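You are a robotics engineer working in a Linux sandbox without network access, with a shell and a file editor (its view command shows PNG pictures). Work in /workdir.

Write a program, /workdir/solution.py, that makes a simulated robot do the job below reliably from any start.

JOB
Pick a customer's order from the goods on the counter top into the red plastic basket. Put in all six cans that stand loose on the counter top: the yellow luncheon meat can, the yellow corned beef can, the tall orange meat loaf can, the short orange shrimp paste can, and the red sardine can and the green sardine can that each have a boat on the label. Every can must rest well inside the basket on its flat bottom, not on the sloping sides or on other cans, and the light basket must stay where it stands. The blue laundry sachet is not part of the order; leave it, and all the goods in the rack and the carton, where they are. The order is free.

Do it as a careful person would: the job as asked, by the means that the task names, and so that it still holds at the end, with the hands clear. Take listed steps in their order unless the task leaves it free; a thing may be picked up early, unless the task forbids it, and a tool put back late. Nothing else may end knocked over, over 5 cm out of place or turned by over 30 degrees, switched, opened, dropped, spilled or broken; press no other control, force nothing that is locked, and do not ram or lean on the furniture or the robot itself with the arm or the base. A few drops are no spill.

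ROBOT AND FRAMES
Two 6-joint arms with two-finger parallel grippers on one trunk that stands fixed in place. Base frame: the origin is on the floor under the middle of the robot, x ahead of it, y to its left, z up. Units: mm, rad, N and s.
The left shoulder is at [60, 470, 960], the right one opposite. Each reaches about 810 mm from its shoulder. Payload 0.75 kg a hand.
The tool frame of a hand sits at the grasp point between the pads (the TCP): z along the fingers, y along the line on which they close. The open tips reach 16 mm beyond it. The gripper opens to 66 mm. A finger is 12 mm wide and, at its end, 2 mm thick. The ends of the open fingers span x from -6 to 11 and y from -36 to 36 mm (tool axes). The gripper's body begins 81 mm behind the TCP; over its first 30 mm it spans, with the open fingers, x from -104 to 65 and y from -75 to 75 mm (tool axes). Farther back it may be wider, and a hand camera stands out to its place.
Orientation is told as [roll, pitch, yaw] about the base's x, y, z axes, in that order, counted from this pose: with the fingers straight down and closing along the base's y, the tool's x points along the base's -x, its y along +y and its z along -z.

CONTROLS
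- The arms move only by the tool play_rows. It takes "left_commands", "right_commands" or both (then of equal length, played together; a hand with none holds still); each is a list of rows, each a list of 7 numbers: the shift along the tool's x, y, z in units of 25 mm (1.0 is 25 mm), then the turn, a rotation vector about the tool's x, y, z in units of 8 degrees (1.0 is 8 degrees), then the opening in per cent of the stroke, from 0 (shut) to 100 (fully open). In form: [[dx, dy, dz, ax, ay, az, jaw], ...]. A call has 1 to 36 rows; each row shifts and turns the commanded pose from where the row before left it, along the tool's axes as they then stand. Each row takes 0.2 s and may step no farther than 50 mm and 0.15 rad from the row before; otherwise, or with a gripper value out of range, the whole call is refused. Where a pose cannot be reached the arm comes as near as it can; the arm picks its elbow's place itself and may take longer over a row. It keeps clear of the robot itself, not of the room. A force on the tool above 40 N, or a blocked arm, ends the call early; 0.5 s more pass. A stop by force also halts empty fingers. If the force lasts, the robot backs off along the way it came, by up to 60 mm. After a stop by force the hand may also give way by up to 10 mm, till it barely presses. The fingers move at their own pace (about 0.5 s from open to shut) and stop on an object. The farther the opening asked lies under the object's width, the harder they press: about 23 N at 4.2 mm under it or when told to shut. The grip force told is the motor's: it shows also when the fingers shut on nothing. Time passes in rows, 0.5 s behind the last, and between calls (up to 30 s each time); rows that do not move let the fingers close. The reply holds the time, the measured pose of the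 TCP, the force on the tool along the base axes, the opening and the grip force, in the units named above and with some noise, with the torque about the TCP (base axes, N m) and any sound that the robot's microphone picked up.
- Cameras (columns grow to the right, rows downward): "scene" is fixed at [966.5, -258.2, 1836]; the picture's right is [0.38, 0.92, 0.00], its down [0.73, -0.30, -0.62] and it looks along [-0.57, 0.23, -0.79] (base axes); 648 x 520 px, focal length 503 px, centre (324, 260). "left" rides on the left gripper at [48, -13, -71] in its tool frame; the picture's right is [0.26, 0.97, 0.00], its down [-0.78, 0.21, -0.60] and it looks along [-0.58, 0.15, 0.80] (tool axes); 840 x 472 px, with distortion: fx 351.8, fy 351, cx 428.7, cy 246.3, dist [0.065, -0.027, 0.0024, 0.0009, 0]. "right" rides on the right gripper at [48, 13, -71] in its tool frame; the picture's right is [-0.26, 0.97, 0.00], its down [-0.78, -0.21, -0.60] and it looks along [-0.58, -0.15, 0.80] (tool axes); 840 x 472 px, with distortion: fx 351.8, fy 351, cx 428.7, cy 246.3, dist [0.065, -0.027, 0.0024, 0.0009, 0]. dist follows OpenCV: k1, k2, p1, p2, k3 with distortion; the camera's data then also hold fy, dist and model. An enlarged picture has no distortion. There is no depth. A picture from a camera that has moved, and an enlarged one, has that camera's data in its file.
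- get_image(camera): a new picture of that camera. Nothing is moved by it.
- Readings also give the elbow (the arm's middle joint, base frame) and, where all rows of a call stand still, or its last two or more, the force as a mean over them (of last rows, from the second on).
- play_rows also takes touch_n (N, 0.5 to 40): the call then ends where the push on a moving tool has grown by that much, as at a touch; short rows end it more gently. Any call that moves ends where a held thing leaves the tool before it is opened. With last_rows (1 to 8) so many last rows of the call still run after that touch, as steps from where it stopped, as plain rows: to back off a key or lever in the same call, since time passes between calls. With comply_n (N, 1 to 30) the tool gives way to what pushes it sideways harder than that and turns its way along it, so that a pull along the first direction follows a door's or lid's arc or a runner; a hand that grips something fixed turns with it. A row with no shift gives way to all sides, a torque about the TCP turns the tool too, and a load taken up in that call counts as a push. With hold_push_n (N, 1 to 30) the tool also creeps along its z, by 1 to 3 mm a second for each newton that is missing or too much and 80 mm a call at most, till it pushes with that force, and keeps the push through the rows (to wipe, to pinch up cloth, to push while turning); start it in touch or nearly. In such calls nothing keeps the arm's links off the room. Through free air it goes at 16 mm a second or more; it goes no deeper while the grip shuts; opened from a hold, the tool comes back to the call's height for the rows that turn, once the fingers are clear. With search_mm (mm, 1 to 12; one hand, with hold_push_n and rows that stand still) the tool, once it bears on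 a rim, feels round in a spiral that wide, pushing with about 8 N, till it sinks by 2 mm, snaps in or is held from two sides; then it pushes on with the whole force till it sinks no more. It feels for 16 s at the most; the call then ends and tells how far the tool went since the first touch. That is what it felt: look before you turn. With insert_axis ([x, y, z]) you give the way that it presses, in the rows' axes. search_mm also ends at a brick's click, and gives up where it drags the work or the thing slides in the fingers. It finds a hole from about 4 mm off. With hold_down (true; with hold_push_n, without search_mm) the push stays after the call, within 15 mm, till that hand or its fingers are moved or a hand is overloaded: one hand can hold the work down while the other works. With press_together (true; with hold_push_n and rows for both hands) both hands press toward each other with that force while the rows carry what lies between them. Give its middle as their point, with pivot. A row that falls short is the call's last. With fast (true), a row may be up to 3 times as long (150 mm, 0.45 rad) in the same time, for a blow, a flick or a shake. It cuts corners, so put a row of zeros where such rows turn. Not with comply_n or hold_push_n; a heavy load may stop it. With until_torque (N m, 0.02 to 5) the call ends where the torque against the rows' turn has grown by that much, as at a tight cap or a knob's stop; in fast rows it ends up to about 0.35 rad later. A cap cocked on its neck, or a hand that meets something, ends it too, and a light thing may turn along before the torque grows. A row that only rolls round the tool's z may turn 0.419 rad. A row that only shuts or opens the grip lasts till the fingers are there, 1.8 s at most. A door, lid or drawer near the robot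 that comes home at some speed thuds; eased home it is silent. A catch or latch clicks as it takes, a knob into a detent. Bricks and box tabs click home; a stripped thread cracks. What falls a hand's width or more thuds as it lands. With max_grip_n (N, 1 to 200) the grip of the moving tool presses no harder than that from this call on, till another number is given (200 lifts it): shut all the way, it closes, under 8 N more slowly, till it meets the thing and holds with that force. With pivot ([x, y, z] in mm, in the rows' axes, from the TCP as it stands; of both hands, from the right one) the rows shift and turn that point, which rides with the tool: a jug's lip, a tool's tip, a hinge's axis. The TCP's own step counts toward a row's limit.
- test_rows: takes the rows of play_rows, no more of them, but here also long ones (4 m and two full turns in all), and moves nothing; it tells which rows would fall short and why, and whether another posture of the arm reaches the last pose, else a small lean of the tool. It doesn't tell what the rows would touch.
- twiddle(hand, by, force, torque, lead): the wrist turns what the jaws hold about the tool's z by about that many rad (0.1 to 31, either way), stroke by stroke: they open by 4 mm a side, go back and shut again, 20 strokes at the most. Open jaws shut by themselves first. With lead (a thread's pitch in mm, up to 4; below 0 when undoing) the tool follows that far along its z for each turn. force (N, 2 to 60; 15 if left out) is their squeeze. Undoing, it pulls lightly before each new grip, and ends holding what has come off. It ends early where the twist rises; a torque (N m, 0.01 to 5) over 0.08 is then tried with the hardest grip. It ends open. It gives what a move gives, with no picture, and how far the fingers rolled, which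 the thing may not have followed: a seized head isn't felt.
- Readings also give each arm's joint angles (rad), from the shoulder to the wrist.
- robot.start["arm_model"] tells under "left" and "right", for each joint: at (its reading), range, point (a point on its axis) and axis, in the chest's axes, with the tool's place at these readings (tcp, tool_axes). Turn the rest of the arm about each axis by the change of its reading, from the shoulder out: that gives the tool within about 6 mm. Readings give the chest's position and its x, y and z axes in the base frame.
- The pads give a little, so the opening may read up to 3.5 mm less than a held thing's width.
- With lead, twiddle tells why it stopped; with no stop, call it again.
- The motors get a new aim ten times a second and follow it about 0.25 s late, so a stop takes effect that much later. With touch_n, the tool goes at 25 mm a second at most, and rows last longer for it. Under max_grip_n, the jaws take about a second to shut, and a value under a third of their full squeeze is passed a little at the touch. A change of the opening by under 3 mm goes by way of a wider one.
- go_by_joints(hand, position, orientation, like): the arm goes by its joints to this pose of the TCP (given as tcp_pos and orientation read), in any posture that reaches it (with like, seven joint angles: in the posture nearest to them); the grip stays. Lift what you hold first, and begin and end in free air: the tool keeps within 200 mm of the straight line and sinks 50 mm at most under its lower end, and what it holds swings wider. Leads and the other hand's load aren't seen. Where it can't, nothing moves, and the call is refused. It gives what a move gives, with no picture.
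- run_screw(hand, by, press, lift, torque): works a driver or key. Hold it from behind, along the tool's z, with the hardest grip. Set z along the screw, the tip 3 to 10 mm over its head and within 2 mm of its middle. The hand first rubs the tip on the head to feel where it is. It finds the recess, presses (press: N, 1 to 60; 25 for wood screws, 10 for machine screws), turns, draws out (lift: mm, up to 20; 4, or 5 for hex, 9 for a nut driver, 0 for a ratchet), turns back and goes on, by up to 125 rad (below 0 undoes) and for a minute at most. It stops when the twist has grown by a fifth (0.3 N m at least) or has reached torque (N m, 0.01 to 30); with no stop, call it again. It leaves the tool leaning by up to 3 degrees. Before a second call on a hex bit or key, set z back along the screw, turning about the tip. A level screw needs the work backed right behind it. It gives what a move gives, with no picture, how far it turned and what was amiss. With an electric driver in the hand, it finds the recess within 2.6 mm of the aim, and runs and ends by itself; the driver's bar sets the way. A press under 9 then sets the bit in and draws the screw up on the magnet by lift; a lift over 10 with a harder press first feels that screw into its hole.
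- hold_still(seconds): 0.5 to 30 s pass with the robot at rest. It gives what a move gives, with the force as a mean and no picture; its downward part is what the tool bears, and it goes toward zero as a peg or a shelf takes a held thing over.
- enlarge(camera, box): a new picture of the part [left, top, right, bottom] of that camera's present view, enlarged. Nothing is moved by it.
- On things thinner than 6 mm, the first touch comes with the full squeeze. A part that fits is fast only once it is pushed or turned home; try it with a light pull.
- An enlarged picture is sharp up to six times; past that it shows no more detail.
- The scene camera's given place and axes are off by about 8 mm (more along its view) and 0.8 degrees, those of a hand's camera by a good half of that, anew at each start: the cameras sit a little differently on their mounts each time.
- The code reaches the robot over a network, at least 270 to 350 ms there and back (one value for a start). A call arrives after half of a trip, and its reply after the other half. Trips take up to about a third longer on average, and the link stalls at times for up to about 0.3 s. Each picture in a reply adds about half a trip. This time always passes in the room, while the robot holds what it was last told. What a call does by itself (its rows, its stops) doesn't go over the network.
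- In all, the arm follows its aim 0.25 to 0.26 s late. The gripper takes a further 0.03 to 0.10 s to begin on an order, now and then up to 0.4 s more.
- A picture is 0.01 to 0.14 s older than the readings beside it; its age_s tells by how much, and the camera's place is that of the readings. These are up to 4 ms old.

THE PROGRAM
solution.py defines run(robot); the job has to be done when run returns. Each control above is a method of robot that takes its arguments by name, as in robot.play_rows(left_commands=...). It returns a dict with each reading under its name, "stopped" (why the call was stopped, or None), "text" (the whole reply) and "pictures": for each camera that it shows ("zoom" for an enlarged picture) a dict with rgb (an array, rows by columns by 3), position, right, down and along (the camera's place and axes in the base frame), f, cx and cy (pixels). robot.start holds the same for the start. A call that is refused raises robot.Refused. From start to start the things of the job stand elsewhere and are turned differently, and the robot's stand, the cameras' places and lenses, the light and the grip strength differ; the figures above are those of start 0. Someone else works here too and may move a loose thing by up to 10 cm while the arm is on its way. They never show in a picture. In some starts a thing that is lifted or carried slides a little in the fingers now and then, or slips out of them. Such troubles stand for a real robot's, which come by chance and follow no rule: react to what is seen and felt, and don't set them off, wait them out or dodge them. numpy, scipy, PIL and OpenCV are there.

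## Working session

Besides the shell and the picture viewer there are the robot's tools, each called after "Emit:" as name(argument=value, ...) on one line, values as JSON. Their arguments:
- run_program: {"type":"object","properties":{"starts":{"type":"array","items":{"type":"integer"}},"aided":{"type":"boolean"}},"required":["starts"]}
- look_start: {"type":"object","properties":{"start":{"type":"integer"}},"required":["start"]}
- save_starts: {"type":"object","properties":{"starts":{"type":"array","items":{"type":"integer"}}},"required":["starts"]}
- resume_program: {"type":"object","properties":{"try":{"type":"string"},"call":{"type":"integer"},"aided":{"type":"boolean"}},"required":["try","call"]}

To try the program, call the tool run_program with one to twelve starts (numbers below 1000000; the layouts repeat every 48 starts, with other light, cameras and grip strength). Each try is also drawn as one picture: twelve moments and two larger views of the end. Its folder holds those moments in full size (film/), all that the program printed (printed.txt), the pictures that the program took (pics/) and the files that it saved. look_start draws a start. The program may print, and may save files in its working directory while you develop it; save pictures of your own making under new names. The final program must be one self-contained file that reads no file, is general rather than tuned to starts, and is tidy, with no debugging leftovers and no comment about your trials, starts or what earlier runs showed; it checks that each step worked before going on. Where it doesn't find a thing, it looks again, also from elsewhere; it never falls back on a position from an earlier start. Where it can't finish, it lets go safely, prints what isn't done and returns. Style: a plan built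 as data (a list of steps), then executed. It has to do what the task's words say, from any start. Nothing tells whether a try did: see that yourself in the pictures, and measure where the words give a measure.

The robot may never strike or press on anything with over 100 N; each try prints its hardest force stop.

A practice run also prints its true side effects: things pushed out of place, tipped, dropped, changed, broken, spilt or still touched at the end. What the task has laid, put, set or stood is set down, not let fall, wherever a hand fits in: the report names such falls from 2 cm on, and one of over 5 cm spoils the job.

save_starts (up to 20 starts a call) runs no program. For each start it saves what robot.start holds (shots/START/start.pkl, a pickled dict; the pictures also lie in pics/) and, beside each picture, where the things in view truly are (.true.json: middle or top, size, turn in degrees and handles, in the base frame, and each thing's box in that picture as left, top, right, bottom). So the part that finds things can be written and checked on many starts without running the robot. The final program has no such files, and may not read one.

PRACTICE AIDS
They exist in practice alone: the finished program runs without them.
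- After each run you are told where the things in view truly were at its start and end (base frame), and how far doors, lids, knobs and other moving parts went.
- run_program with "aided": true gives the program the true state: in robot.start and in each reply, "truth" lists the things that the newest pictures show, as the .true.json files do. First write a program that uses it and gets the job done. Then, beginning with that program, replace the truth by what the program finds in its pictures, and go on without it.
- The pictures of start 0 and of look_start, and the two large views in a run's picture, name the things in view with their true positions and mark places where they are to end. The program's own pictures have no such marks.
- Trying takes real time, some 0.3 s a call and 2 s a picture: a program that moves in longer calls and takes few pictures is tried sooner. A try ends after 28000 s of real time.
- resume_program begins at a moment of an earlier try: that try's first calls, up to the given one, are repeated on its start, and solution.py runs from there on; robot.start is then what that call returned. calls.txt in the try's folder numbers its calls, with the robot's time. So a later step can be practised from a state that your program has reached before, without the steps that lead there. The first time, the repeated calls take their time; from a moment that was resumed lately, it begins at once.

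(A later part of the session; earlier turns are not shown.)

View /workdir/runs/016_start4/film.png

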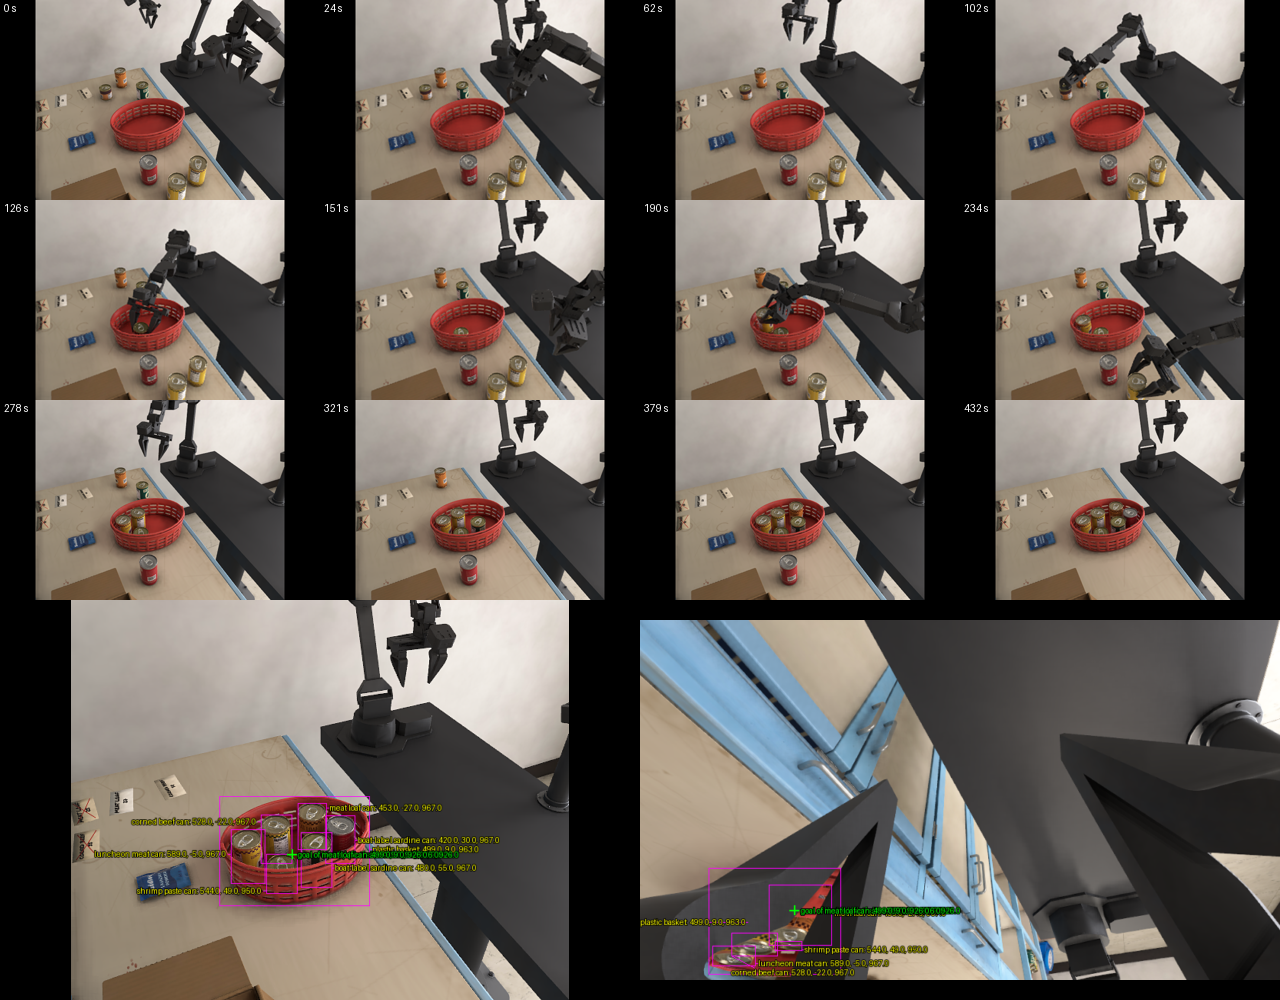

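Emit:
run_program(starts=[0,1,2,3,5,7,10,12,14,15,34,20], aided=true)

```text
start 0: the simulator could not run this start; take another

start 1: the simulator could not run this start; take another

start 2: the simulator could not run this start; take another

start 3: the simulator could not run this start; take another

start 5: the simulator could not run this start; take another

start 7: the simulator could not run this start; take another

start 10: the simulator could not run this start; take another

start 12: the simulator could not run this start; take another

start 14: the simulator could not run this start; take another

start 15: the simulator could not run this start; take another

start 34: the simulator could not run this start; take another

start 20: the simulator could not run this start; take another
```

```bash
cd /workdir && ls -lt runs | head -20; df -h /workdir /tmp; free -m; ls runs/017* 2>/dev/null | head -30; ps aux --sort=-rss | head
```

```text
total 160
drwxr-xr-x 4 agent agent 4096 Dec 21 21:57 017_start15
drwxr-xr-x 4 agent agent 4096 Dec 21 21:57 017_start1
drwxr-xr-x 4 agent agent 4096 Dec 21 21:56 017_start7
drwxr-xr-x 4 agent agent 4096 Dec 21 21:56 017_start5
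drwxr-xr-x 4 agent agent 4096 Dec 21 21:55 017_start14
drwxr-xr-x 4 agent agent 4096 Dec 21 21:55 017_start34
drwxr-xr-x 4 agent agent 4096 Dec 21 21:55 017_start2
drwxr-xr-x 4 agent agent 4096 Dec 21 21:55 017_start20
drwxr-xr-x 4 agent agent 4096 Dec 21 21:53 016_start4
drwxr-xr-x 4 agent agent 4096 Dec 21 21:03 015_start17
drwxr-xr-x 4 agent agent 4096 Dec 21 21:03 015_start19
drwxr-xr-x 4 agent agent 4096 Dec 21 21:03 015_start13
drwxr-xr-x 4 agent agent 4096 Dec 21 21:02 015_start16
drwxr-xr-x 4 agent agent 4096 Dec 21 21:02 015_start11
drwxr-xr-x 4 agent agent 4096 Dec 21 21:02 015_start12
drwxr-xr-x 4 agent agent 4096 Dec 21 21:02 015_start8
drwxr-xr-x 4 agent agent 4096 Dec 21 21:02 015_start6
drwxr-xr-x 4 agent agent 4096 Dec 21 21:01 015_start5
drwxr-xr-x 4 agent agent 4096 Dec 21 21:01 015_start4
Filesystem      Size  Used Avail Use% Mounted on
/dev/vda        252G  2.7G   79G   4% /
/dev/vda        252G  2.7G   79G   4% /
               total        used        free      shared  buff/cache   available
Mem:            3987         353        3656          13         202        3634
Swap:              0           0           0
runs/017_start1:
notes.txt
pics
printed.txt
solution.py

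runs/017_start14:
notes.txt
pics
printed.txt
solution.py

runs/017_start15:
notes.txt
pics
printed.txt
solution.py

runs/017_start2:
notes.txt
pics
printed.txt
solution.py

runs/017_start20:
notes.txt
pics
printed.txt
solution.py

USER       PID %CPU %MEM    VSZ   RSS TTY      STAT START   TIME COMMAND
root         1  0.4  0.3  68856 14228 ?        S<Ll 17:59   1:04 /process_api --firecracker-init --addr 0.0.0.0:2024 --max-ws-buffer-size 32768 --block-local-connections --log-vsock-port 5002 --control-vsock-port 5001 --listen-vsock-port 2024 --tcp-readiness-only --auth-required
agent      447  0.0  0.1   6208  5192 ?        Ss   17:59   0:00 bash /dev/fd/3
agent     4690  0.0  0.1   7112  4224 ?        R    22:00   0:00 ps aux --sort=-rss
agent     4680  0.0  0.0   6208  3476 ?        S    22:00   0:00 bash /dev/fd/3
agent     4691  0.0  0.0   7696  3260 ?        S    22:00   0:00 head
agent     4681  0.0  0.0   5948  3052 ?        S    22:00   0:00 bash /dev/fd/3
root         2  0.0  0.0      0     0 ?        S    17:59   0:00 [kthreadd]
```

Emit:
run_program(starts=[0,1,3,7,10,12,14,15], aided=true)

```text
start 0: the program ran to its end; ended at 554 s after 291 calls; force stops 3, the hardest at 40 N; side effects: none; picture: runs/018_start0/film.png
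truly, at the start (base frame, mm): shrimp paste can middle [581.0, -216.0, 947.0], turned -178.0 degrees; plastic basket middle [489.0, 59.0, 963.0], turned -99.0 degrees; luncheon meat can middle [480.0, 264.0, 964.0], turned -73.0 degrees; boat-label sardine can middle [411.0, -214.0, 964.0], turned 5.0 degrees; boat-label sardine can middle [631.0, 334.0, 964.0], turned 29.0 degrees; corned beef can middle [444.0, 421.0, 964.0], turned 23.0 degrees; meat loaf can middle [417.0, -308.0, 964.0], turned -47.0 degrees; red basket handle middle [425.0, 69.0, 1010.0], turned to -0.0 degrees (shut 0.0, open 180.0)
truly, at the end (base frame, mm): shrimp paste can middle [513.0, -10.0, 950.0], turned 96.0 degrees; plastic basket middle [490.0, 58.0, 963.0], turned -98.0 degrees; luncheon meat can middle [463.0, 67.0, 967.0], turned -44.0 degrees; boat-label sardine can middle [449.0, 1.0, 967.0], turned 0.0 degrees; boat-label sardine can middle [527.0, 112.0, 967.0], turned 47.0 degrees; corned beef can middle [468.0, 135.0, 967.0], turned -17.0 degrees; meat loaf can middle [533.0, 42.0, 967.0], turned -44.0 degrees; red basket handle middle [427.0, 67.0, 1010.0], turned to -0.0 degrees (shut 0.0, open 180.0)
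truly, parts that move: red basket handle turns from 0 (shut) to 180 (open) degrees: -0 at the start, -0 to -0 on the way, -0 at the end; sardine carton front flap turns from 0 (shut) to 252 (open) degrees: 248 at the start, 248 to 248 on the way, 248 at the end; cloth drawer slides from 0 (shut) to 280 (open) mm: 0 at the start, 0 to 0 on the way, 0 at the end; sardine carton right flap turns from 0 (shut) to 194 (open) degrees: 186 at the start, 186 to 186 on the way, 186 at the end; card drawer slides from 0 (shut) to 280 (open) mm: 0 at the start, 0 to 0 on the way, 0 at the end; sardine carton left flap turns from 0 (shut) to 194 (open) degrees: 186 at the start, 186 to 186 on the way, 186 at the end
Trouble: the green can landed on something.

start 1: the program ran to its end; ended at 519 s after 264 calls; force stops 0; side effects: none; picture: runs/018_start1/film.png
truly, at the start (base frame, mm): shrimp paste can middle [534.0, -102.0, 947.0], turned 40.0 degrees; plastic basket middle [495.0, 205.0, 963.0], turned 174.0 degrees; luncheon meat can middle [360.0, 474.0, 964.0], turned 86.0 degrees; boat-label sardine can middle [473.0, -15.0, 964.0], turned -170.0 degrees; boat-label sardine can middle [526.0, 460.0, 964.0], turned -115.0 degrees; corned beef can middle [554.0, 605.0, 964.0], turned 13.0 degrees; meat loaf can middle [380.0, -60.0, 964.0], turned -172.0 degrees; red basket handle middle [502.0, 269.0, 1010.0], turned to -0.0 degrees (shut 0.0, open 180.0); card drawer middle [498.0, 482.0, 848.0], slid to 0.0 (shut 0.0, open 280.0)
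truly, at the end (base frame, mm): shrimp paste can middle [549.0, 244.0, 950.0], turned 63.0 degrees; plastic basket middle [498.0, 204.0, 963.0], turned 174.0 degrees; luncheon meat can middle [420.0, 224.0, 967.0], turned 63.0 degrees; boat-label sardine can middle [461.0, 167.0, 967.0], turned 140.0 degrees; boat-label sardine can middle [490.0, 243.0, 967.0], turned 166.0 degrees; corned beef can middle [522.0, 166.0, 967.0], turned -7.0 degrees; meat loaf can middle [582.0, 188.0, 967.0], turned -141.0 degrees; red basket handle middle [505.0, 268.0, 1010.0], turned to -0.0 degrees (shut 0.0, open 180.0)
truly, parts that move: red basket handle turns from 0 (shut) to 180 (open) degrees: -0 at the start, -0 to -0 on the way, -0 at the end; card drawer slides from 0 (shut) to 280 (open) mm: 0 at the start, 0 to 0 on the way, 0 at the end; sardine carton front flap turns from 0 (shut) to 252 (open) degrees: 248 at the start, 248 to 248 on the way, 248 at the end; sardine carton right flap turns from 0 (shut) to 194 (open) degrees: 186 at the start, 186 to 186 on the way, 186 at the end; cloth drawer slides from 0 (shut) to 280 (open) mm: 0 at the start, 0 to 0 on the way, 0 at the end; sardine carton left flap turns from 0 (shut) to 194 (open) degrees: 186 at the start, 186 to 186 on the way, 186 at the end
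Trouble: the can slipped out of the fingers.

start 3: the program ran to its end; ended at 594 s after 301 calls; force stops 0; side effects: none; picture: runs/018_start3/film.png
truly, at the start (base frame, mm): shrimp paste can middle [603.0, -293.0, 947.0], turned -141.0 degrees; plastic basket middle [529.0, -63.0, 963.0], turned -15.0 degrees; luncheon meat can middle [355.0, 187.0, 964.0], turned -34.0 degrees; boat-label sardine can middle [422.0, -262.0, 964.0], turned -103.0 degrees; boat-label sardine can middle [635.0, 143.0, 964.0], turned 110.0 degrees; corned beef can middle [448.0, 369.0, 964.0], turned -52.0 degrees; meat loaf can middle [505.0, -368.0, 964.0], turned -103.0 degrees; sardine carton front flap middle [594.0, 350.0, 983.0], turned to 248.0 degrees (shut 0.0, open 252.0); card drawer middle [448.0, 382.0, 848.0], slid to 0.0 (shut 0.0, open 280.0); fish-label sardine can middle [648.0, 437.0, 968.0], turned -92.0 degrees; sardine carton left flap middle [705.0, 520.0, 1017.0], turned to 186.0 degrees (shut 0.0, open 194.0)
truly, at the end (base frame, mm): shrimp paste can middle [563.0, -23.0, 950.0], turned -61.0 degrees; plastic basket middle [529.0, -63.0, 963.0], turned -15.0 degrees; luncheon meat can middle [615.0, -67.0, 967.0], turned -93.0 degrees; boat-label sardine can middle [500.0, -108.0, 967.0], turned -63.0 degrees; boat-label sardine can middle [452.0, -58.0, 967.0], turned 49.0 degrees; corned beef can middle [500.0, -16.0, 967.0], turned -92.0 degrees; meat loaf can middle [559.0, -94.0, 967.0], turned -93.0 degrees
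truly, parts that move: sardine carton front flap turns from 0 (shut) to 252 (open) degrees: 248 at the start, 248 to 248 on the way, 248 at the end; card drawer slides from 0 (shut) to 280 (open) mm: 0 at the start, 0 to 0 on the way, 0 at the end; sardine carton left flap turns from 0 (shut) to 194 (open) degrees: 186 at the start, 186 to 186 on the way, 186 at the end; red basket handle turns from 0 (shut) to 180 (open) degrees: -0 at the start, -0 to -0 on the way, -0 at the end; sardine carton right flap turns from 0 (shut) to 194 (open) degrees: 186 at the start, 186 to 186 on the way, 186 at the end; cloth drawer slides from 0 (shut) to 280 (open) mm: 0 at the start, 0 to 0 on the way, 0 at the end

start 7: the program ran to its end; ended at 572 s after 287 calls; force stops 0; side effects: none; picture: runs/018_start7/film.png
truly, at the start (base frame, mm): shrimp paste can middle [564.0, -255.0, 947.0], turned 117.0 degrees; plastic basket middle [503.0, -25.0, 963.0], turned -95.0 degrees; luncheon meat can middle [279.0, 253.0, 964.0], turned 128.0 degrees; boat-label sardine can middle [341.0, -335.0, 964.0], turned 178.0 degrees; boat-label sardine can middle [573.0, 189.0, 964.0], turned -139.0 degrees; corned beef can middle [381.0, 425.0, 964.0], turned -85.0 degrees; meat loaf can middle [462.0, -291.0, 964.0], turned 176.0 degrees; sardine carton front flap middle [543.0, 400.0, 983.0], turned to 248.0 degrees (shut 0.0, open 252.0); card drawer middle [398.0, 432.0, 848.0], slid to 0.0 (shut 0.0, open 280.0); fish-label sardine can middle [598.0, 487.0, 968.0], turned -92.0 degrees; price card middle [580.0, -350.0, 920.0], turned -82.0 degrees; sardine carton left flap middle [655.0, 571.0, 1017.0], turned to 186.0 degrees (shut 0.0, open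 194.0); fish-label sardine can middle [655.0, 487.0, 968.0], turned -163.0 degrees; fish-label sardine can middle [655.0, 429.0, 968.0], turned 19.0 degrees; fish-label sardine can middle [655.0, 371.0, 968.0], turned 2.0 degrees; sardine carton middle [655.0, 400.0, 970.0], turned -90.0 degrees
truly, at the end (base frame, mm): shrimp paste can middle [541.0, 38.0, 950.0], turned 89.0 degrees; plastic basket middle [504.0, -26.0, 963.0], turned -94.0 degrees; luncheon meat can middle [471.0, 41.0, 967.0], turned 138.0 degrees; boat-label sardine can middle [483.0, -30.0, 967.0], turned -171.0 degrees; boat-label sardine can middle [472.0, -99.0, 967.0], turned -165.0 degrees; corned beef can middle [556.0, -26.0, 967.0], turned -127.0 degrees; meat loaf can middle [536.0, -88.0, 967.0], turned 138.0 degrees; cloth drawer middle [398.0, -141.0, 848.0], slid to 0.0 (shut 0.0, open 280.0); card drawer middle [398.0, 432.0, 848.0], slid to 0.0 (shut 0.0, open 280.0); red basket handle middle [440.0, -21.0, 1010.0], turned to -0.0 degrees (shut 0.0, open 180.0)
truly, parts that move: sardine carton front flap turns from 0 (shut) to 252 (open) degrees: 248 at the start, 248 to 248 on the way, 248 at the end; card drawer slides from 0 (shut) to 280 (open) mm: 0 at the start, 0 to 0 on the way, 0 at the end; sardine carton left flap turns from 0 (shut) to 194 (open) degrees: 186 at the start, 186 to 186 on the way, 186 at the end; cloth drawer slides from 0 (shut) to 280 (open) mm: 0 at the start, 0 to 0 on the way, 0 at the end; red basket handle turns from 0 (shut) to 180 (open) degrees: -0 at the start, -0 to -0 on the way, -0 at the end; sardine carton right flap turns from 0 (shut) to 194 (open) degrees: 186 at the start, 186 to 186 on the way, 186 at the end
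Trouble: the can slipped out of the fingers.

start 10: the program ran to its end; ended at 527 s after 267 calls; force stops 0; side effects: none; picture: runs/018_start10/film.png
truly, at the start (base frame, mm): shrimp paste can middle [485.0, -142.0, 947.0], turned -71.0 degrees; plastic basket middle [445.0, 73.0, 963.0], turned 92.0 degrees; luncheon meat can middle [364.0, 273.0, 964.0], turned 96.0 degrees; boat-label sardine can middle [389.0, -186.0, 964.0], turned 100.0 degrees; boat-label sardine can middle [538.0, 309.0, 964.0], turned 113.0 degrees; corned beef can middle [580.0, 410.0, 964.0], turned -101.0 degrees; meat loaf can middle [549.0, -243.0, 964.0], turned -27.0 degrees; red basket handle middle [509.0, 76.0, 1010.0], turned to -0.0 degrees (shut 0.0, open 180.0)
truly, at the end (base frame, mm): shrimp paste can middle [462.0, -9.0, 950.0], turned -121.0 degrees; plastic basket middle [445.0, 73.0, 963.0], turned 92.0 degrees; luncheon meat can middle [422.0, 152.0, 967.0], turned 66.0 degrees; boat-label sardine can middle [406.0, 23.0, 967.0], turned 90.0 degrees; boat-label sardine can middle [423.0, 84.0, 967.0], turned 132.0 degrees; corned beef can middle [482.0, 125.0, 967.0], turned -81.0 degrees; meat loaf can middle [489.0, 48.0, 967.0], turned -18.0 degrees
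truly, parts that move: red basket handle turns from 0 (shut) to 180 (open) degrees: -0 at the start, -0 to -0 on the way, -0 at the end; cloth drawer slides from 0 (shut) to 280 (open) mm: 0 at the start, 0 to 0 on the way, 0 at the end; sardine carton right flap turns from 0 (shut) to 194 (open) degrees: 186 at the start, 186 to 186 on the way, 186 at the end; sardine carton front flap turns from 0 (shut) to 252 (open) degrees: 248 at the start, 248 to 248 on the way, 248 at the end; card drawer slides from 0 (shut) to 280 (open) mm: 0 at the start, 0 to 0 on the way, 0 at the end; sardine carton left flap turns from 0 (shut) to 194 (open) degrees: 186 at the start, 186 to 186 on the way, 186 at the end; sardine carton back flap turns from 0 (shut) to 196 (open) degrees: 192 at the start, 192 to 192 on the way, 192 at the end

start 12: the program ran to its end; ended at 682 s after 330 calls; force stops 0; side effects: none; picture: runs/018_start12/film.png
truly, at the start (base frame, mm): shrimp paste can middle [527.0, -331.0, 947.0], turned -120.0 degrees; plastic basket middle [445.0, 18.0, 963.0], turned -176.0 degrees; luncheon meat can middle [314.0, 329.0, 964.0], turned -12.0 degrees; boat-label sardine can middle [399.0, -233.0, 964.0], turned -162.0 degrees; boat-label sardine can middle [385.0, 188.0, 964.0], turned -72.0 degrees; corned beef can middle [531.0, 386.0, 964.0], turned 160.0 degrees; meat loaf can middle [323.0, -330.0, 964.0], turned 154.0 degrees; red basket handle middle [441.0, 82.0, 1010.0], turned to -0.0 degrees (shut 0.0, open 180.0); card drawer middle [448.0, 282.0, 848.0], slid to 0.0 (shut 0.0, open 280.0); sardine carton front flap middle [593.0, 250.0, 983.0], turned to 248.0 degrees (shut 0.0, open 252.0); cloth drawer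 middle [448.0, -291.0, 848.0], slid to 0.0 (shut 0.0, open 280.0); coin middle [600.0, 610.0, 921.0], turned -90.0 degrees; fish-label sardine can middle [648.0, 337.0, 968.0], turned -92.0 degrees; sardine carton left flap middle [705.0, 421.0, 1017.0], turned to 186.0 degrees (shut 0.0, open 194.0); coin middle [635.0, 585.0, 921.0], turned -20.0 degrees
truly, at the end (base frame, mm): shrimp paste can middle [485.0, 66.0, 950.0], turned -112.0 degrees; plastic basket middle [446.0, 18.0, 963.0], turned -176.0 degrees; luncheon meat can middle [530.0, 21.0, 967.0], turned -12.0 degrees; boat-label sardine can middle [415.0, 62.0, 967.0], turned -153.0 degrees; boat-label sardine can middle [355.0, 20.0, 967.0], turned -42.0 degrees; corned beef can middle [411.0, -30.0, 967.0], turned 100.0 degrees; meat loaf can middle [471.0, -2.0, 967.0], turned -42.0 degrees; red basket handle middle [441.0, 83.0, 1010.0], turned to -0.0 degrees (shut 0.0, open 180.0); cloth drawer middle [448.0, -291.0, 848.0], slid to 0.0 (shut 0.0, open 280.0)
truly, parts that move: red basket handle turns from 0 (shut) to 180 (open) degrees: -0 at the start, -0 to -0 on the way, -0 at the end; card drawer slides from 0 (shut) to 280 (open) mm: 0 at the start, 0 to 0 on the way, 0 at the end; sardine carton front flap turns from 0 (shut) to 252 (open) degrees: 248 at the start, 248 to 248 on the way, 248 at the end; cloth drawer slides from 0 (shut) to 280 (open) mm: 0 at the start, 0 to 0 on the way, 0 at the end; sardine carton left flap turns from 0 (shut) to 194 (open) degrees: 186 at the start, 186 to 186 on the way, 186 at the end; sardine carton right flap turns from 0 (shut) to 194 (open) degrees: 186 at the start, 186 to 186 on the way, 186 at the end
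Trouble: the can slipped out of the fingers.
Trouble: the can slipped out of the fingers.

start 14: the program ran to its end; ended at 535 s after 275 calls; force stops 0; side effects: none; picture: runs/018_start14/film.png
truly, at the start (base frame, mm): shrimp paste can middle [481.0, -84.0, 947.0], turned 3.0 degrees; plastic basket middle [386.0, 145.0, 963.0], turned 97.0 degrees; luncheon meat can middle [401.0, 369.0, 964.0], turned 75.0 degrees; boat-label sardine can middle [323.0, -87.0, 964.0], turned -90.0 degrees; boat-label sardine can middle [492.0, 419.0, 964.0], turned -106.0 degrees; corned beef can middle [437.0, 504.0, 964.0], turned 180.0 degrees; meat loaf can middle [388.0, -220.0, 964.0], turned 141.0 degrees; red basket handle middle [450.0, 153.0, 1010.0], turned to -0.0 degrees (shut 0.0, open 180.0); sardine carton front flap middle [593.0, 350.0, 983.0], turned to 248.0 degrees (shut 0.0, open 252.0); price card middle [630.0, -400.0, 920.0], turned -82.0 degrees; card drawer middle [448.0, 382.0, 848.0], slid to 0.0 (shut 0.0, open 280.0)
truly, at the end (base frame, mm): shrimp paste can middle [442.0, 120.0, 950.0], turned 14.0 degrees; plastic basket middle [387.0, 145.0, 963.0], turned 97.0 degrees; luncheon meat can middle [337.0, 172.0, 967.0], turned 85.0 degrees; boat-label sardine can middle [411.0, 68.0, 967.0], turned -109.0 degrees; boat-label sardine can middle [359.0, 110.0, 967.0], turned -166.0 degrees; corned beef can middle [370.0, 227.0, 967.0], turned -123.0 degrees; meat loaf can middle [426.0, 186.0, 967.0], turned -169.0 degrees; red basket handle middle [450.0, 153.0, 1010.0], turned to -0.0 degrees (shut 0.0, open 180.0)
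truly, parts that move: red basket handle turns from 0 (shut) to 180 (open) degrees: -0 at the start, -0 to -0 on the way, -0 at the end; sardine carton front flap turns from 0 (shut) to 252 (open) degrees: 248 at the start, 248 to 248 on the way, 248 at the end; card drawer slides from 0 (shut) to 280 (open) mm: 0 at the start, 0 to 0 on the way, 0 at the end; sardine carton right flap turns from 0 (shut) to 194 (open) degrees: 186 at the start, 186 to 186 on the way, 186 at the end; cloth drawer slides from 0 (shut) to 280 (open) mm: 0 at the start, 0 to 0 on the way, 0 at the end; sardine carton left flap turns from 0 (shut) to 194 (open) degrees: 186 at the start, 186 to 186 on the way, 186 at the end

start 15: the program ran to its end; ended at 363 s after 185 calls; force stops 0; side effects: none; picture: runs/018_start15/film.png
truly, at the start (base frame, mm): shrimp paste can middle [465.0, -233.0, 947.0], turned -80.0 degrees; plastic basket middle [415.0, -16.0, 963.0], turned -163.0 degrees; luncheon meat can middle [298.0, 189.0, 964.0], turned 32.0 degrees; boat-label sardine can middle [313.0, -217.0, 964.0], turned -91.0 degrees; boat-label sardine can middle [646.0, 200.0, 964.0], turned -13.0 degrees; corned beef can middle [343.0, 348.0, 964.0], turned 44.0 degrees; meat loaf can middle [346.0, -339.0, 964.0], turned 4.0 degrees; red basket handle middle [396.0, 45.0, 1010.0], turned to -0.0 degrees (shut 0.0, open 180.0); sardine carton front flap middle [544.0, 400.0, 983.0], turned to 248.0 degrees (shut 0.0, open 252.0); card drawer middle [398.0, 432.0, 848.0], slid to 0.0 (shut 0.0, open 280.0); cloth drawer middle [398.0, -141.0, 848.0], slid to 0.0 (shut 0.0, open 280.0); fish-label sardine can middle [598.0, 487.0, 968.0], turned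 -92.0 degrees; sardine carton left flap middle [655.0, 570.0, 1017.0], turned to 186.0 degrees (shut 0.0, open 194.0); fish-label sardine can middle [655.0, 487.0, 968.0], turned -163.0 degrees; fish-label sardine can middle [655.0, 429.0, 968.0], turned 19.0 degrees; fish-label sardine can middle [655.0, 371.0, 968.0], turned 2.0 degrees
truly, at the end (base frame, mm): shrimp paste can middle [445.0, 38.0, 950.0], turned -51.0 degrees; plastic basket middle [416.0, -15.0, 963.0], turned -163.0 degrees; luncheon meat can middle [373.0, 15.0, 967.0], turned 22.0 degrees; boat-label sardine can middle [348.0, -43.0, 967.0], turned -101.0 degrees; boat-label sardine can middle [646.0, 200.0, 964.0], turned -13.0 degrees; corned beef can middle [484.0, -27.0, 967.0], turned 25.0 degrees; meat loaf can middle [421.0, -43.0, 967.0], turned -26.0 degrees; red basket handle middle [397.0, 46.0, 1010.0], turned to -0.0 degrees (shut 0.0, open 180.0); cloth drawer middle [398.0, -141.0, 848.0], slid to 0.0 (shut 0.0, open 280.0); card drawer middle [398.0, 432.0, 848.0], slid to 0.0 (shut 0.0, open 280.0)
truly, parts that move: red basket handle turns from 0 (shut) to 180 (open) degrees: -0 at the start, -0 to -0 on the way, -0 at the end; sardine carton front flap turns from 0 (shut) to 252 (open) degrees: 248 at the start, 248 to 248 on the way, 248 at the end; card drawer slides from 0 (shut) to 280 (open) mm: 0 at the start, 0 to 0 on the way, 0 at the end; cloth drawer slides from 0 (shut) to 280 (open) mm: 0 at the start, 0 to 0 on the way, 0 at the end; sardine carton left flap turns from 0 (shut) to 194 (open) degrees: 186 at the start, 186 to 186 on the way, 186 at the end; sardine carton right flap turns from 0 (shut) to 194 (open) degrees: 186 at the start, 186 to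 186 on the way, 186 at the end
Not done: the red can could not be stood in the basket.
```

```bash
cd /workdir; for s in 0 1 7 12; do echo "=== $s"; grep -v -E '^   (loc|load|shut|open)' runs/018_start$s/notes.txt | cut -c1-250; done
```

```text
=== 0
  look_at 11 [474.5  54.2] left
  look_at 15 [474.5  54.2] right
FIX 20 basket [490.2  60.1] 263 (array([489.,  59.]), -99.0) carton [811.1 406.4] [805. 400.] sachet [774.8   0.5] shift [15.8  5.9  4.3] drift {'left': array([0.2, 3.4, 0. ]), 'right': array([-0.2, -3.4,  0. ])} twist [array([-0.4, -2.7,  0.9]), arr
SURVEY 25 t37 cpu15 red[629, 336] e3; green[413, -213] e2; orange[420, -307] e3; yellow[441, 423] e4; yellow[482, 262] e2; short[583, -214] e3 | scores [0.84, 0.83, 0.82, 0.74, 0.72, 0.66]
PLAN 25 cpu33 [('r', 'short', 'short[428, -116]'), ('l', 'short', 'short[511, -12]P'), ('l', 'red', 'red[532, 117]P'), ('r', 'green', 'green[538, 45]P'), ('l', 'yellow', 'yellow[472, 69]P'), ('r', 'orange', 'orange[451, 6]P'), ('l', 'yellow', 'yellow
MOVE 25 t37 right short[583, -214] [30. 47.  0.] -> short[428, -116] [ 0. 47.  0.] depth 14.0  
SURVEY 58 t120 cpu51 red[629, 336] e3; green[413, -213] e2; orange[420, -307] e3; yellow[441, 423] e4; short[426, -117] e1; yellow[482, 262] e3 | scores [0.94, 0.92, 0.92, 0.84, 0.84, 0.82]
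MOVE 58 t120 left short[428, -116] [-20.  53.   0.] -> short[511, -12]P [-80.  53.   0.] depth 14.0  
SURVEY 91 t185 cpu69 short[512, -14]P e4; red[629, 336] e3; green[413, -213] e2; orange[420, -307] e3; yellow[441, 423] e4; yellow[482, 262] e3 | scores [1.08, 0.94, 0.93, 0.91, 0.84, 0.82]
MOVE 91 t185 left red[629, 336] [-10.  35.   0.] -> red[532, 117]P [10. 35.  0.] depth 14.0  
SURVEY 122 t239 cpu82 short[512, -14]P e4; red[533, 117]P e7; green[413, -213] e2; orange[420, -307] e3; yellow[441, 423] e4; yellow[482, 262] e3 | scores [1.08, 1.08, 0.93, 0.91, 0.84, 0.82]
MOVE 122 t239 right green[413, -213] [ 0. 53.  0.] -> green[538, 45]P [40. 53.  0.] depth 14.0  
   STOP 140 stopped in row 3 (right hand): the force on the tool passed its limit at 40 N (the readings are from after the stop); the commanded pose is now the measured one []
!! 142 Trouble: the green can landed on something.
   STOP 144 stopped in row 3 (right hand): the force on the tool passed its limit at 40 N (the readings are from after the stop); the commanded pose is now the measured one []
SURVEY 161 t310 cpu98 red[533, 117]P e353; short[512, -14]P e4; green[414, -214] e345; orange[420, -307] e3; yellow[441, 423] e4; yellow[482, 262] e3 | scores [1.09, 1.06, 0.94, 0.92, 0.84, 0.82]
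PLAN 161 cpu106 [('r', 'orange', 'orange[535, 45]P'), ('l', 'yellow', 'yellow[472, 69]P'), ('l', 'yellow', 'yellow[469, 132]P'), ('r', 'green', 'green[451, 6]P')]
MOVE 161 t310 right orange[420, -307] [40. 53.  0.] -> orange[535, 45]P [40. 53.  0.] depth 14.0  
   STOP 180 stopped in row 4 (right hand): the force on the tool passed its limit at 40 N (the readings are from after the stop); the commanded pose is now the measured one []
SURVEY 195 t382 cpu123 red[533, 117]P e353; short[512, -14]P e4; orange[535, 46]P e5; green[414, -214] e345; yellow[441, 423] e4; yellow[482, 262] e3 | scores [1.1, 1.04, 1.04, 0.94, 0.84, 0.82]
MOVE 195 t382 left yellow[482, 262] [-40.  28.   0.] -> yellow[472, 69]P [-10.  28.   0.] depth 14.0  
SURVEY 229 t440 cpu137 red[533, 117]P e353; short[512, -14]P e4; orange[535, 46]P e5; green[414, -214] e345; yellow[463, 70]P e3; yellow[441, 423] e4 | scores [1.09, 1.03, 0.98, 0.95, 0.9, 0.84]
PLAN 229 cpu142 [('l', 'yellow', 'yellow[469, 135]P'), ('r', 'green', 'green[451, 3]P')]
MOVE 229 t440 left yellow[441, 423] [-10.  10.   0.] -> yellow[469, 135]P [-50.  10.   0.] depth 14.0  
SURVEY 260 t495 cpu154 red[533, 117]P e353; short[512, -14]P e4; orange[535, 46]P e5; yellow[463, 70]P e3; green[414, -214] e345; yellow[469, 134]P e2 | scores [1.07, 1.03, 1.0, 0.95, 0.94, 0.91]
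MOVE 260 t495 right green[414, -214] [40. 28.  0.] -> green[451, 3]P [30. 28.  0.] depth 14.0  
SURVEY 291 t551 cpu168 red[533, 117]P e143; short[512, -14]P e4; orange[535, 46]P e5; yellow[463, 70]P e3; green[452, 3]P e132; yellow[469, 134]P e2 | scores [1.07, 1.02, 1.0, 0.95, 0.93, 0.91]
PLAN 291 cpu168 []
END t551 calls 291 cpu 168 [('short', 12.4, 0, 923.0), ('yellow', 35.9, 0, 923.0), ('green', 18.2, 0, 923.0), ('red', 13.2, 0, 923.0), ('yellow', 6.4, 0, 923.0), ('orange', 18.8, 0, 923.0)]
=== 1
  look_at 11 [498.1 194.2] left
  look_at 15 [498.1 194.2] right
FIX 20 basket [497.  203.6] 172 (array([495., 205.]), 174.0) carton [763.8 453.8] [755. 450.] sachet [730.  172.5] shift [-1.1  9.4 -1.4] drift {'left': array([1.8, 3.4, 0. ]), 'right': array([-1.8, -3.4,  0. ])} twist [array([ 3.5, -0.7, -1.8]), arr
SURVEY 25 t39 cpu19 red[529, 457] e5; yellow[559, 601] e6; orange[378, -60] e2; green[472, -16] e1; short[533, -104] e2; yellow[363, 473] e3 | scores [0.87, 0.84, 0.79, 0.77, 0.76, 0.7]
PLAN 25 cpu35 [('r', 'short', 'short[380, 52]'), ('l', 'short', 'short[548, 240]P'), ('l', 'orange', 'orange[578, 183]P'), ('l', 'green', 'green[446, 168]P'), ('l', 'yellow', 'yellow[512, 162]P'), ('l', 'yellow', 'yellow[422, 228]P'), ('l', 'red', 'r
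MOVE 25 t39 right short[533, -104] [50. 47.  0.] -> short[380, 52] [10. 47.  0.] depth 14.0  
   STOP 36 stopped in row 7 (right hand): the held thing left the tool; the commanded pose is now the measured one []
!! 37 Trouble: the can slipped out of the fingers.
SURVEY 46 t97 cpu43 red[529, 457] e5; yellow[559, 602] e6; orange[378, -60] e2; green[472, -16] e1; yellow[363, 474] e3; short[543, -90] e11 | scores [0.97, 0.95, 0.89, 0.87, 0.79, 0.69]
PLAN 46 cpu55 [('r', 'short', 'short[380, 52]'), ('l', 'short', 'short[551, 240]P'), ('l', 'orange', 'orange[578, 180]P'), ('l', 'green', 'green[449, 168]P'), ('l', 'yellow', 'yellow[515, 162]P'), ('l', 'yellow', 'yellow[422, 228]P'), ('l', 'red', 'r
MOVE 46 t97 right short[543, -90] [50. 47.  0.] -> short[380, 52] [10. 47.  0.] depth 14.0  
SURVEY 75 t165 cpu73 red[530, 457] e5; yellow[559, 601] e6; short[375, 52] e1; orange[378, -60] e2; green[472, -16] e1; yellow[363, 474] e3 | scores [0.97, 0.95, 0.91, 0.88, 0.8, 0.79]
MOVE 75 t165 left short[380, 52] [-20.  35.   0.] -> short[551, 240]P [40. 35.  0.] depth 14.0  
SURVEY 107 t225 cpu89 red[529, 457] e5; short[554, 239]P e8; yellow[559, 601] e6; orange[378, -60] e2; green[472, -16] e1; yellow[363, 474] e3 | scores [0.97, 0.96, 0.94, 0.88, 0.87, 0.8]
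MOVE 107 t225 left orange[378, -60] [-60.  35.   0.] -> orange[578, 180]P [-30.  35.   0.] depth 14.0  
SURVEY 141 t283 cpu106 red[529, 457] e5; yellow[559, 602] e6; green[472, -16] e1; orange[583, 189]P e1; yellow[363, 474] e3; short[554, 239]P e8 | scores [0.97, 0.94, 0.87, 0.85, 0.79, 0.66]
PLAN 141 cpu114 [('l', 'green', 'green[452, 165]P'), ('l', 'yellow', 'yellow[521, 162]P'), ('l', 'red', 'red[422, 225]P'), ('l', 'yellow', 'yellow[485, 249]P')]
MOVE 141 t283 left green[472, -16] [-50.  41.   0.] -> green[452, 165]P [-100.   41.    0.] depth 14.0  
SURVEY 175 t352 cpu133 green[460, 169]P e2; red[529, 457] e5; yellow[559, 602] e6; orange[583, 189]P e1; yellow[363, 474] e3; short[554, 239]P e8 | scores [0.97, 0.96, 0.94, 0.89, 0.79, 0.66]
PLAN 175 cpu140 [('l', 'yellow', 'yellow[524, 162]P'), ('l', 'red', 'red[485, 243]P'), ('l', 'yellow', 'yellow[422, 222]P')]
MOVE 175 t352 left yellow[559, 602] [10. 20.  0.] -> yellow[524, 162]P [-10.  20.   0.] depth 14.0  
SURVEY 206 t416 cpu155 green[460, 169]P e2; yellow[524, 161]P e5; red[529, 457] e5; orange[583, 189]P e1; yellow[363, 474] e3; short[554, 239]P e8 | scores [1.01, 0.99, 0.97, 0.88, 0.79, 0.65]
MOVE 206 t416 left red[529, 457] [ 0. 10.  0.] -> red[485, 243]P [-80.  10.   0.] depth 14.0  
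SURVEY 235 t467 cpu166 green[460, 169]P e2; red[487, 241]P e4; yellow[524, 161]P e5; orange[583, 189]P e1; yellow[363, 474] e3; short[554, 239]P e8 | scores [1.01, 0.95, 0.93, 0.88, 0.79, 0.68]
MOVE 235 t467 left yellow[363, 474] [ 0. 10.  0.] -> yellow[422, 222]P [-20.  10.   0.] depth 14.0  
SURVEY 264 t517 cpu179 green[460, 169]P e2; red[487, 241]P e4; yellow[524, 161]P e5; yellow[424, 222]P e4; orange[583, 189]P e1; short[554, 239]P e7 | scores [0.93, 0.93, 0.93, 0.91, 0.88, 0.67]
PLAN 264 cpu179 []
END t517 calls 264 cpu 179 [('short', 9.9, 0, 923.0), ('yellow', 13.8, 0, 923.0), ('green', 18.6, 0, 923.0), ('red', 25.4, 0, 923.0), ('yellow', 25.2, 0, 923.0), ('orange', 10.0, 0, 923.0)]
=== 7
  look_at 11 [498.7 -20. ] left
  look_at 15 [498.7 -20. ] right
FIX 20 basket [503.8 -30.4] 265 (array([503., -25.]), -95.0) carton [661.6 398.5] [655. 400.] sachet [684.9 -55.4] shift [  5.1 -10.4  -0.1] drift {'left': array([-5.7,  1. ,  0. ]), 'right': array([ 5.7, -1. ,  0. ])} twist [array([-0.4,  1.9,  0.7]
SURVEY 25 t41 cpu19 orange[464, -296] e5; green[344, -340] e5; yellow[380, 419] e6; yellow[279, 247] e6; red[573, 185] e4; short[565, -259] e4 | scores [0.85, 0.84, 0.79, 0.73, 0.69, 0.68]
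PLAN 25 cpu36 [('r', 'short', 'short[531, 45]P'), ('l', 'yellow', 'yellow[344, 112]'), ('r', 'yellow', 'yellow[543, -84]P'), ('l', 'red', 'red[552, -15]P'), ('r', 'green', 'green[483, -42]P'), ('r', 'orange', 'orange[477, -105]P'), ('l', 'yellow', 'y
PLAN 25 cpu36 [('l', 'red', 'red[510, 196]'), ('r', 'short', 'short[531, 45]P'), ('l', 'yellow', 'yellow[344, 112]'), ('r', 'yellow', 'yellow[543, -84]P'), ('l', 'red', 'red[552, -15]P'), ('r', 'green', 'green[483, -42]P'), ('r', 'orange', 'orange[47
MOVE 25 t41 left red[573, 185] [-10.  60.  -0.] -> red[510, 196] [-10.  60.  -0.] depth 38.0 slant drawn
SURVEY 49 t110 cpu46 red[515, 195] e4; orange[464, -296] e5; green[344, -340] e5; yellow[380, 419] e6; yellow[279, 247] e6; short[565, -259] e4 | scores [0.96, 0.95, 0.93, 0.89, 0.83, 0.78]
MOVE 49 t110 right short[565, -259] [100.  53.   0.] -> short[531, 45]P [70. 53.  0.] depth 14.0  
SURVEY 81 t176 cpu65 orange[464, -296] e5; red[515, 195] e4; green[344, -340] e5; short[541, 34]P e5; yellow[380, 419] e6; yellow[279, 247] e6 | scores [1.0, 0.96, 0.93, 0.89, 0.89, 0.83]
PLAN 81 cpu78 [('l', 'yellow', 'yellow[555, -27]P'), ('r', 'orange', 'orange[534, -90]P'), ('r', 'green', 'green[483, -30]P'), ('l', 'red', 'red[332, -32]'), ('r', 'red', 'red[471, -99]P'), ('l', 'yellow', 'yellow[474, 36]P')]
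MOVE 81 t176 left yellow[380, 419] [ 0. 53.  0.] -> yellow[555, -27]P [-40.  53.   0.] depth 14.0  
SURVEY 113 t253 cpu95 orange[464, -296] e5; yellow[558, -31]P e5; red[515, 195] e4; green[344, -340] e5; short[541, 34]P e5; yellow[279, 247] e6 | scores [1.0, 0.99, 0.96, 0.93, 0.93, 0.83]
MOVE 113 t253 right orange[464, -296] [60. 28.  0.] -> orange[534, -90]P [20. 28.  0.] depth 14.0  
SURVEY 145 t313 cpu111 yellow[558, -31]P e5; red[515, 195] e4; short[541, 34]P e4; green[344, -340] e5; orange[536, -90]P e2; yellow[279, 247] e6 | scores [0.98, 0.96, 0.95, 0.94, 0.91, 0.83]
MOVE 145 t313 right green[344, -340] [20. 28.  0.] -> green[483, -30]P [30. 28.  0.] depth 14.0  
SURVEY 178 t375 cpu129 yellow[558, -31]P e5; red[515, 195] e4; green[484, -30]P e1; orange[536, -90]P e2; short[541, 34]P e4; yellow[279, 247] e6 | scores [0.97, 0.96, 0.93, 0.92, 0.91, 0.83]
MOVE 178 t375 left red[515, 195] [-20.  28.   0.] -> red[332, -32] [-50.  28.   0.] depth 14.0  
SURVEY 207 t429 cpu142 red[335, -32] e6; yellow[558, -31]P e5; green[484, -30]P e1; orange[536, -90]P e2; short[541, 34]P e4; yellow[279, 247] e6 | scores [1.0, 0.98, 0.93, 0.92, 0.91, 0.83]
MOVE 207 t429 right red[332, -32] [50. 10.  0.] -> red[471, -99]P [40. 10.  0.] depth 14.0  
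   STOP 218 stopped in row 7 (right hand): the held thing left the tool; the commanded pose is now the measured one []
!! 219 Trouble: the can slipped out of the fingers.
SURVEY 227 t460 cpu149 red[338, -26] e6; yellow[558, -31]P e5; green[484, -30]P e1; orange[536, -90]P e2; short[541, 34]P e4; yellow[279, 247] e6 | scores [1.01, 0.97, 0.93, 0.92, 0.91, 0.83]
PLAN 227 cpu152 [('l', 'yellow', 'yellow[474, 36]P'), ('r', 'red', 'red[471, -99]P')]
MOVE 227 t460 left yellow[279, 247] [-50.  20.   0.] -> yellow[474, 36]P [-40.  20.   0.] depth 14.0  
SURVEY 256 t514 cpu164 red[338, -26] e6; yellow[558, -31]P e5; green[484, -30]P e1; orange[536, -90]P e2; yellow[473, 34]P e7; short[541, 34]P e4 | scores [1.01, 0.98, 0.93, 0.92, 0.87, 0.83]
MOVE 256 t514 right red[338, -26] [40. 10.  0.] -> red[471, -99]P [40. 10.  0.] depth 14.0  
SURVEY 287 t569 cpu179 red[472, -101]P e2; yellow[558, -31]P e5; green[484, -30]P e1; orange[536, -90]P e2; yellow[473, 34]P e7; short[541, 34]P e4 | scores [1.06, 0.98, 0.94, 0.91, 0.87, 0.83]
PLAN 287 cpu179 []
END t569 calls 287 cpu 179 [('short', 10.9, 0, 923.0), ('yellow', 7.8, 0, 923.0), ('green', 43.2, 0, 923.0), ('red', 9.1, 0, 923.0), ('yellow', 12.1, 0, 923.0), ('orange', 11.7, 0, 923.0)]
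=== 12
  look_at 11 [445.1  19.2] left
  look_at 15 [445.1  19.2] right
FIX 20 basket [444.4  18.6] 183 (array([445.,  18.]), -176.0) carton [710.5 257. ] [705. 250.] sachet [680.  -38.6] shift [-0.7 -0.6 -4.8] drift {'left': array([0.6, 1.9, 0. ]), 'right': array([-0.6, -1.9,  0. ])} twist [array([-0.4, -0.5,  2.5]), ar
  look_at 25 [382.3 190.3] None
SURVEY 29 t58 cpu19 orange[322, -330] e1; red[385, 187] e1; yellow[528, 390] e5; green[400, -234] e1; yellow[310, 333] e6; short[528, -332] e1 | scores [0.85, 0.81, 0.78, 0.76, 0.75, 0.7]
PLAN 29 cpu38 [('r', 'short', 'short[492, 64]P'), ('l', 'yellow', 'yellow[528, 13]P'), ('r', 'green', 'green[402, -26]P'), ('r', 'orange', 'orange[465, -8]P'), ('l', 'red', 'red[426, 55]P'), ('l', 'yellow', 'yellow[363, 28]P')]
MOVE 29 t58 right short[528, -332] [30. 47.  0.] -> short[492, 64]P [40. 47.  0.] depth 14.0  
SURVEY 62 t137 cpu56 orange[322, -330] e1; short[483, 70]P e4; yellow[528, 390] e5; green[400, -234] e1; yellow[310, 333] e6; red[383, 190] e3 | scores [0.95, 0.89, 0.87, 0.86, 0.85, 0.63]
PLAN 62 cpu66 [('l', 'yellow', 'yellow[528, 22]P'), ('r', 'orange', 'orange[420, 64]P'), ('l', 'red', 'red[411, -29]P'), ('r', 'green', 'green[471, -5]P'), ('l', 'yellow', 'yellow[366, 22]P')]
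MOVE 62 t137 left yellow[310, 333] [-20.  47.   0.] -> yellow[528, 22]P [-20.  47.   0.] depth 14.0  
SURVEY 93 t206 cpu81 orange[322, -330] e1; yellow[531, 21]P e1; yellow[528, 390] e5; green[400, -234] e1; red[383, 190] e3; short[483, 70]P e4 | scores [0.95, 0.89, 0.87, 0.86, 0.68, 0.63]
MOVE 93 t206 right orange[322, -330] [30. 41.  0.] -> orange[420, 64]P [50. 41.  0.] depth 14.0  
   STOP 106 stopped in row 7 (right hand): the held thing left the tool; the commanded pose is now the measured one []
!! 107 Trouble: the can slipped out of the fingers.
SURVEY 115 t241 cpu93 yellow[531, 21]P e1; yellow[528, 390] e5; green[400, -234] e1; orange[353, -374] lying 304! e1 TILT90; red[383, 190] e3; short[483, 70]P e4 | scores [0.89, 0.88, 0.86, 0.73, 0.68, 0.63]
PLAN 115 cpu108 [('r', 'green', 'green[420, 64]P'), ('l', 'red', 'red[408, -29]P'), ('r', 'orange', 'orange[471, -5]P'), ('l', 'yellow', 'yellow[366, 22]P')]
PLAN 115 cpu108 [('r', 'orange', 'orange[512, -176]'), ('r', 'green', 'green[420, 64]P'), ('l', 'red', 'red[408, -29]P'), ('r', 'orange', 'orange[471, -5]P'), ('l', 'yellow', 'yellow[366, 22]P')]
MOVE 115 t241 right orange[353, -374] lying 304! [-60.1 -45.8  -6.4] -> orange[512, -176] [90. 44.  0.] depth 18.0 slant 
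SURVEY 148 t330 cpu126 yellow[531, 21]P e1; yellow[528, 390] e5; green[400, -234] e1; orange[509, -174] e0; red[383, 190] e3; short[483, 70]P e4 | scores [0.89, 0.88, 0.87, 0.78, 0.69, 0.63]
MOVE 148 t330 right green[400, -234] [30. 41.  0.] -> green[420, 64]P [50. 41.  0.] depth 14.0  
   STOP 161 stopped in row 7 (right hand): the held thing left the tool; the commanded pose is now the measured one []
!! 162 Trouble: the can slipped out of the fingers.
SURVEY 170 t368 cpu142 yellow[531, 21]P e1; yellow[528, 390] e5; orange[509, -174] e0; red[383, 190] e3; green[460, -240] lying -6! e0 TILT90; short[483, 70]P e4 | scores [0.89, 0.88, 0.76, 0.68, 0.67, 0.63]
PLAN 170 cpu150 [('r', 'green', 'green[420, 64]P'), ('l', 'yellow', 'yellow[411, -29]P'), ('r', 'orange', 'orange[471, -5]P'), ('l', 'red', 'red[366, 22]P')]
PLAN 170 cpu150 [('r', 'green', 'green[392, -260]'), ('r', 'green', 'green[420, 64]P'), ('l', 'yellow', 'yellow[411, -29]P'), ('r', 'orange', 'orange[471, -5]P'), ('l', 'red', 'red[366, 22]P')]
MOVE 170 t368 right green[460, -240] lying -6! [-3.3 -9.6 16.3] -> green[392, -260] [-10.  80.   0.] depth 18.0 slant 
SURVEY 199 t441 cpu164 yellow[531, 21]P e1; yellow[528, 390] e5; green[389, -248] e1; orange[509, -173] e0; red[383, 190] e3; short[483, 70]P e4 | scores [0.89, 0.88, 0.87, 0.78, 0.68, 0.63]
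PLAN 199 cpu169 [('r', 'green', 'green[420, 64]P'), ('l', 'red', 'red[411, -29]P'), ('l', 'yellow', 'yellow[366, 22]P'), ('r', 'orange', 'orange[471, -5]P')]
MOVE 199 t441 right green[389, -248] [30. 41.  0.] -> green[420, 64]P [50. 41.  0.] depth 14.0  
SURVEY 234 t505 cpu184 green[412, 67]P e5; yellow[531, 21]P e1; yellow[528, 390] e5; orange[509, -173] e0; red[383, 190] e3; short[483, 70]P e4 | scores [0.91, 0.89, 0.87, 0.77, 0.69, 0.63]
PLAN 234 cpu191 [('l', 'yellow', 'yellow[411, -29]P'), ('r', 'orange', 'orange[471, -2]P'), ('l', 'red', 'red[363, 19]P')]
MOVE 234 t505 left yellow[528, 390] [-10.  28.   0.] -> yellow[411, -29]P [-70.  28.   0.] depth 14.0  
SURVEY 265 t570 cpu206 green[412, 67]P e5; yellow[411, -31]P e1; yellow[531, 21]P e1; orange[509, -173] e0; red[383, 190] e3; short[483, 70]P e4 | scores [0.95, 0.91, 0.88, 0.77, 0.68, 0.63]
MOVE 265 t570 right orange[509, -173] [30. 28.  0.] -> orange[471, -2]P [30. 28.  0.] depth 14.0  
SURVEY 300 t629 cpu221 green[412, 67]P e5; yellow[411, -31]P e1; yellow[531, 21]P e1; orange[473, -3]P e2; red[383, 190] e3; short[483, 70]P e4 | scores [0.94, 0.91, 0.88, 0.88, 0.68, 0.63]
MOVE 300 t629 left red[383, 190] [-40.  20.   0.] -> red[363, 19]P [-10.  20.   0.] depth 14.0  
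SURVEY 330 t680 cpu234 yellow[411, -31]P e1; green[412, 67]P e5; red[352, 23]P e4; yellow[531, 21]P e1; orange[473, -3]P e2; short[483, 70]P e4 | scores [0.94, 0.92, 0.89, 0.88, 0.88, 0.63]
PLAN 330 cpu234 []
END t680 calls 330 cpu 234 [('short', 11.4, 0, 923.0), ('yellow', 11.9, 0, 923.0), ('green', 14.7, 0, 923.0), ('red', 4.4, 0, 923.0), ('yellow', 12.5, 0, 923.0), ('orange', 39.4, 0, 923.0)]
```

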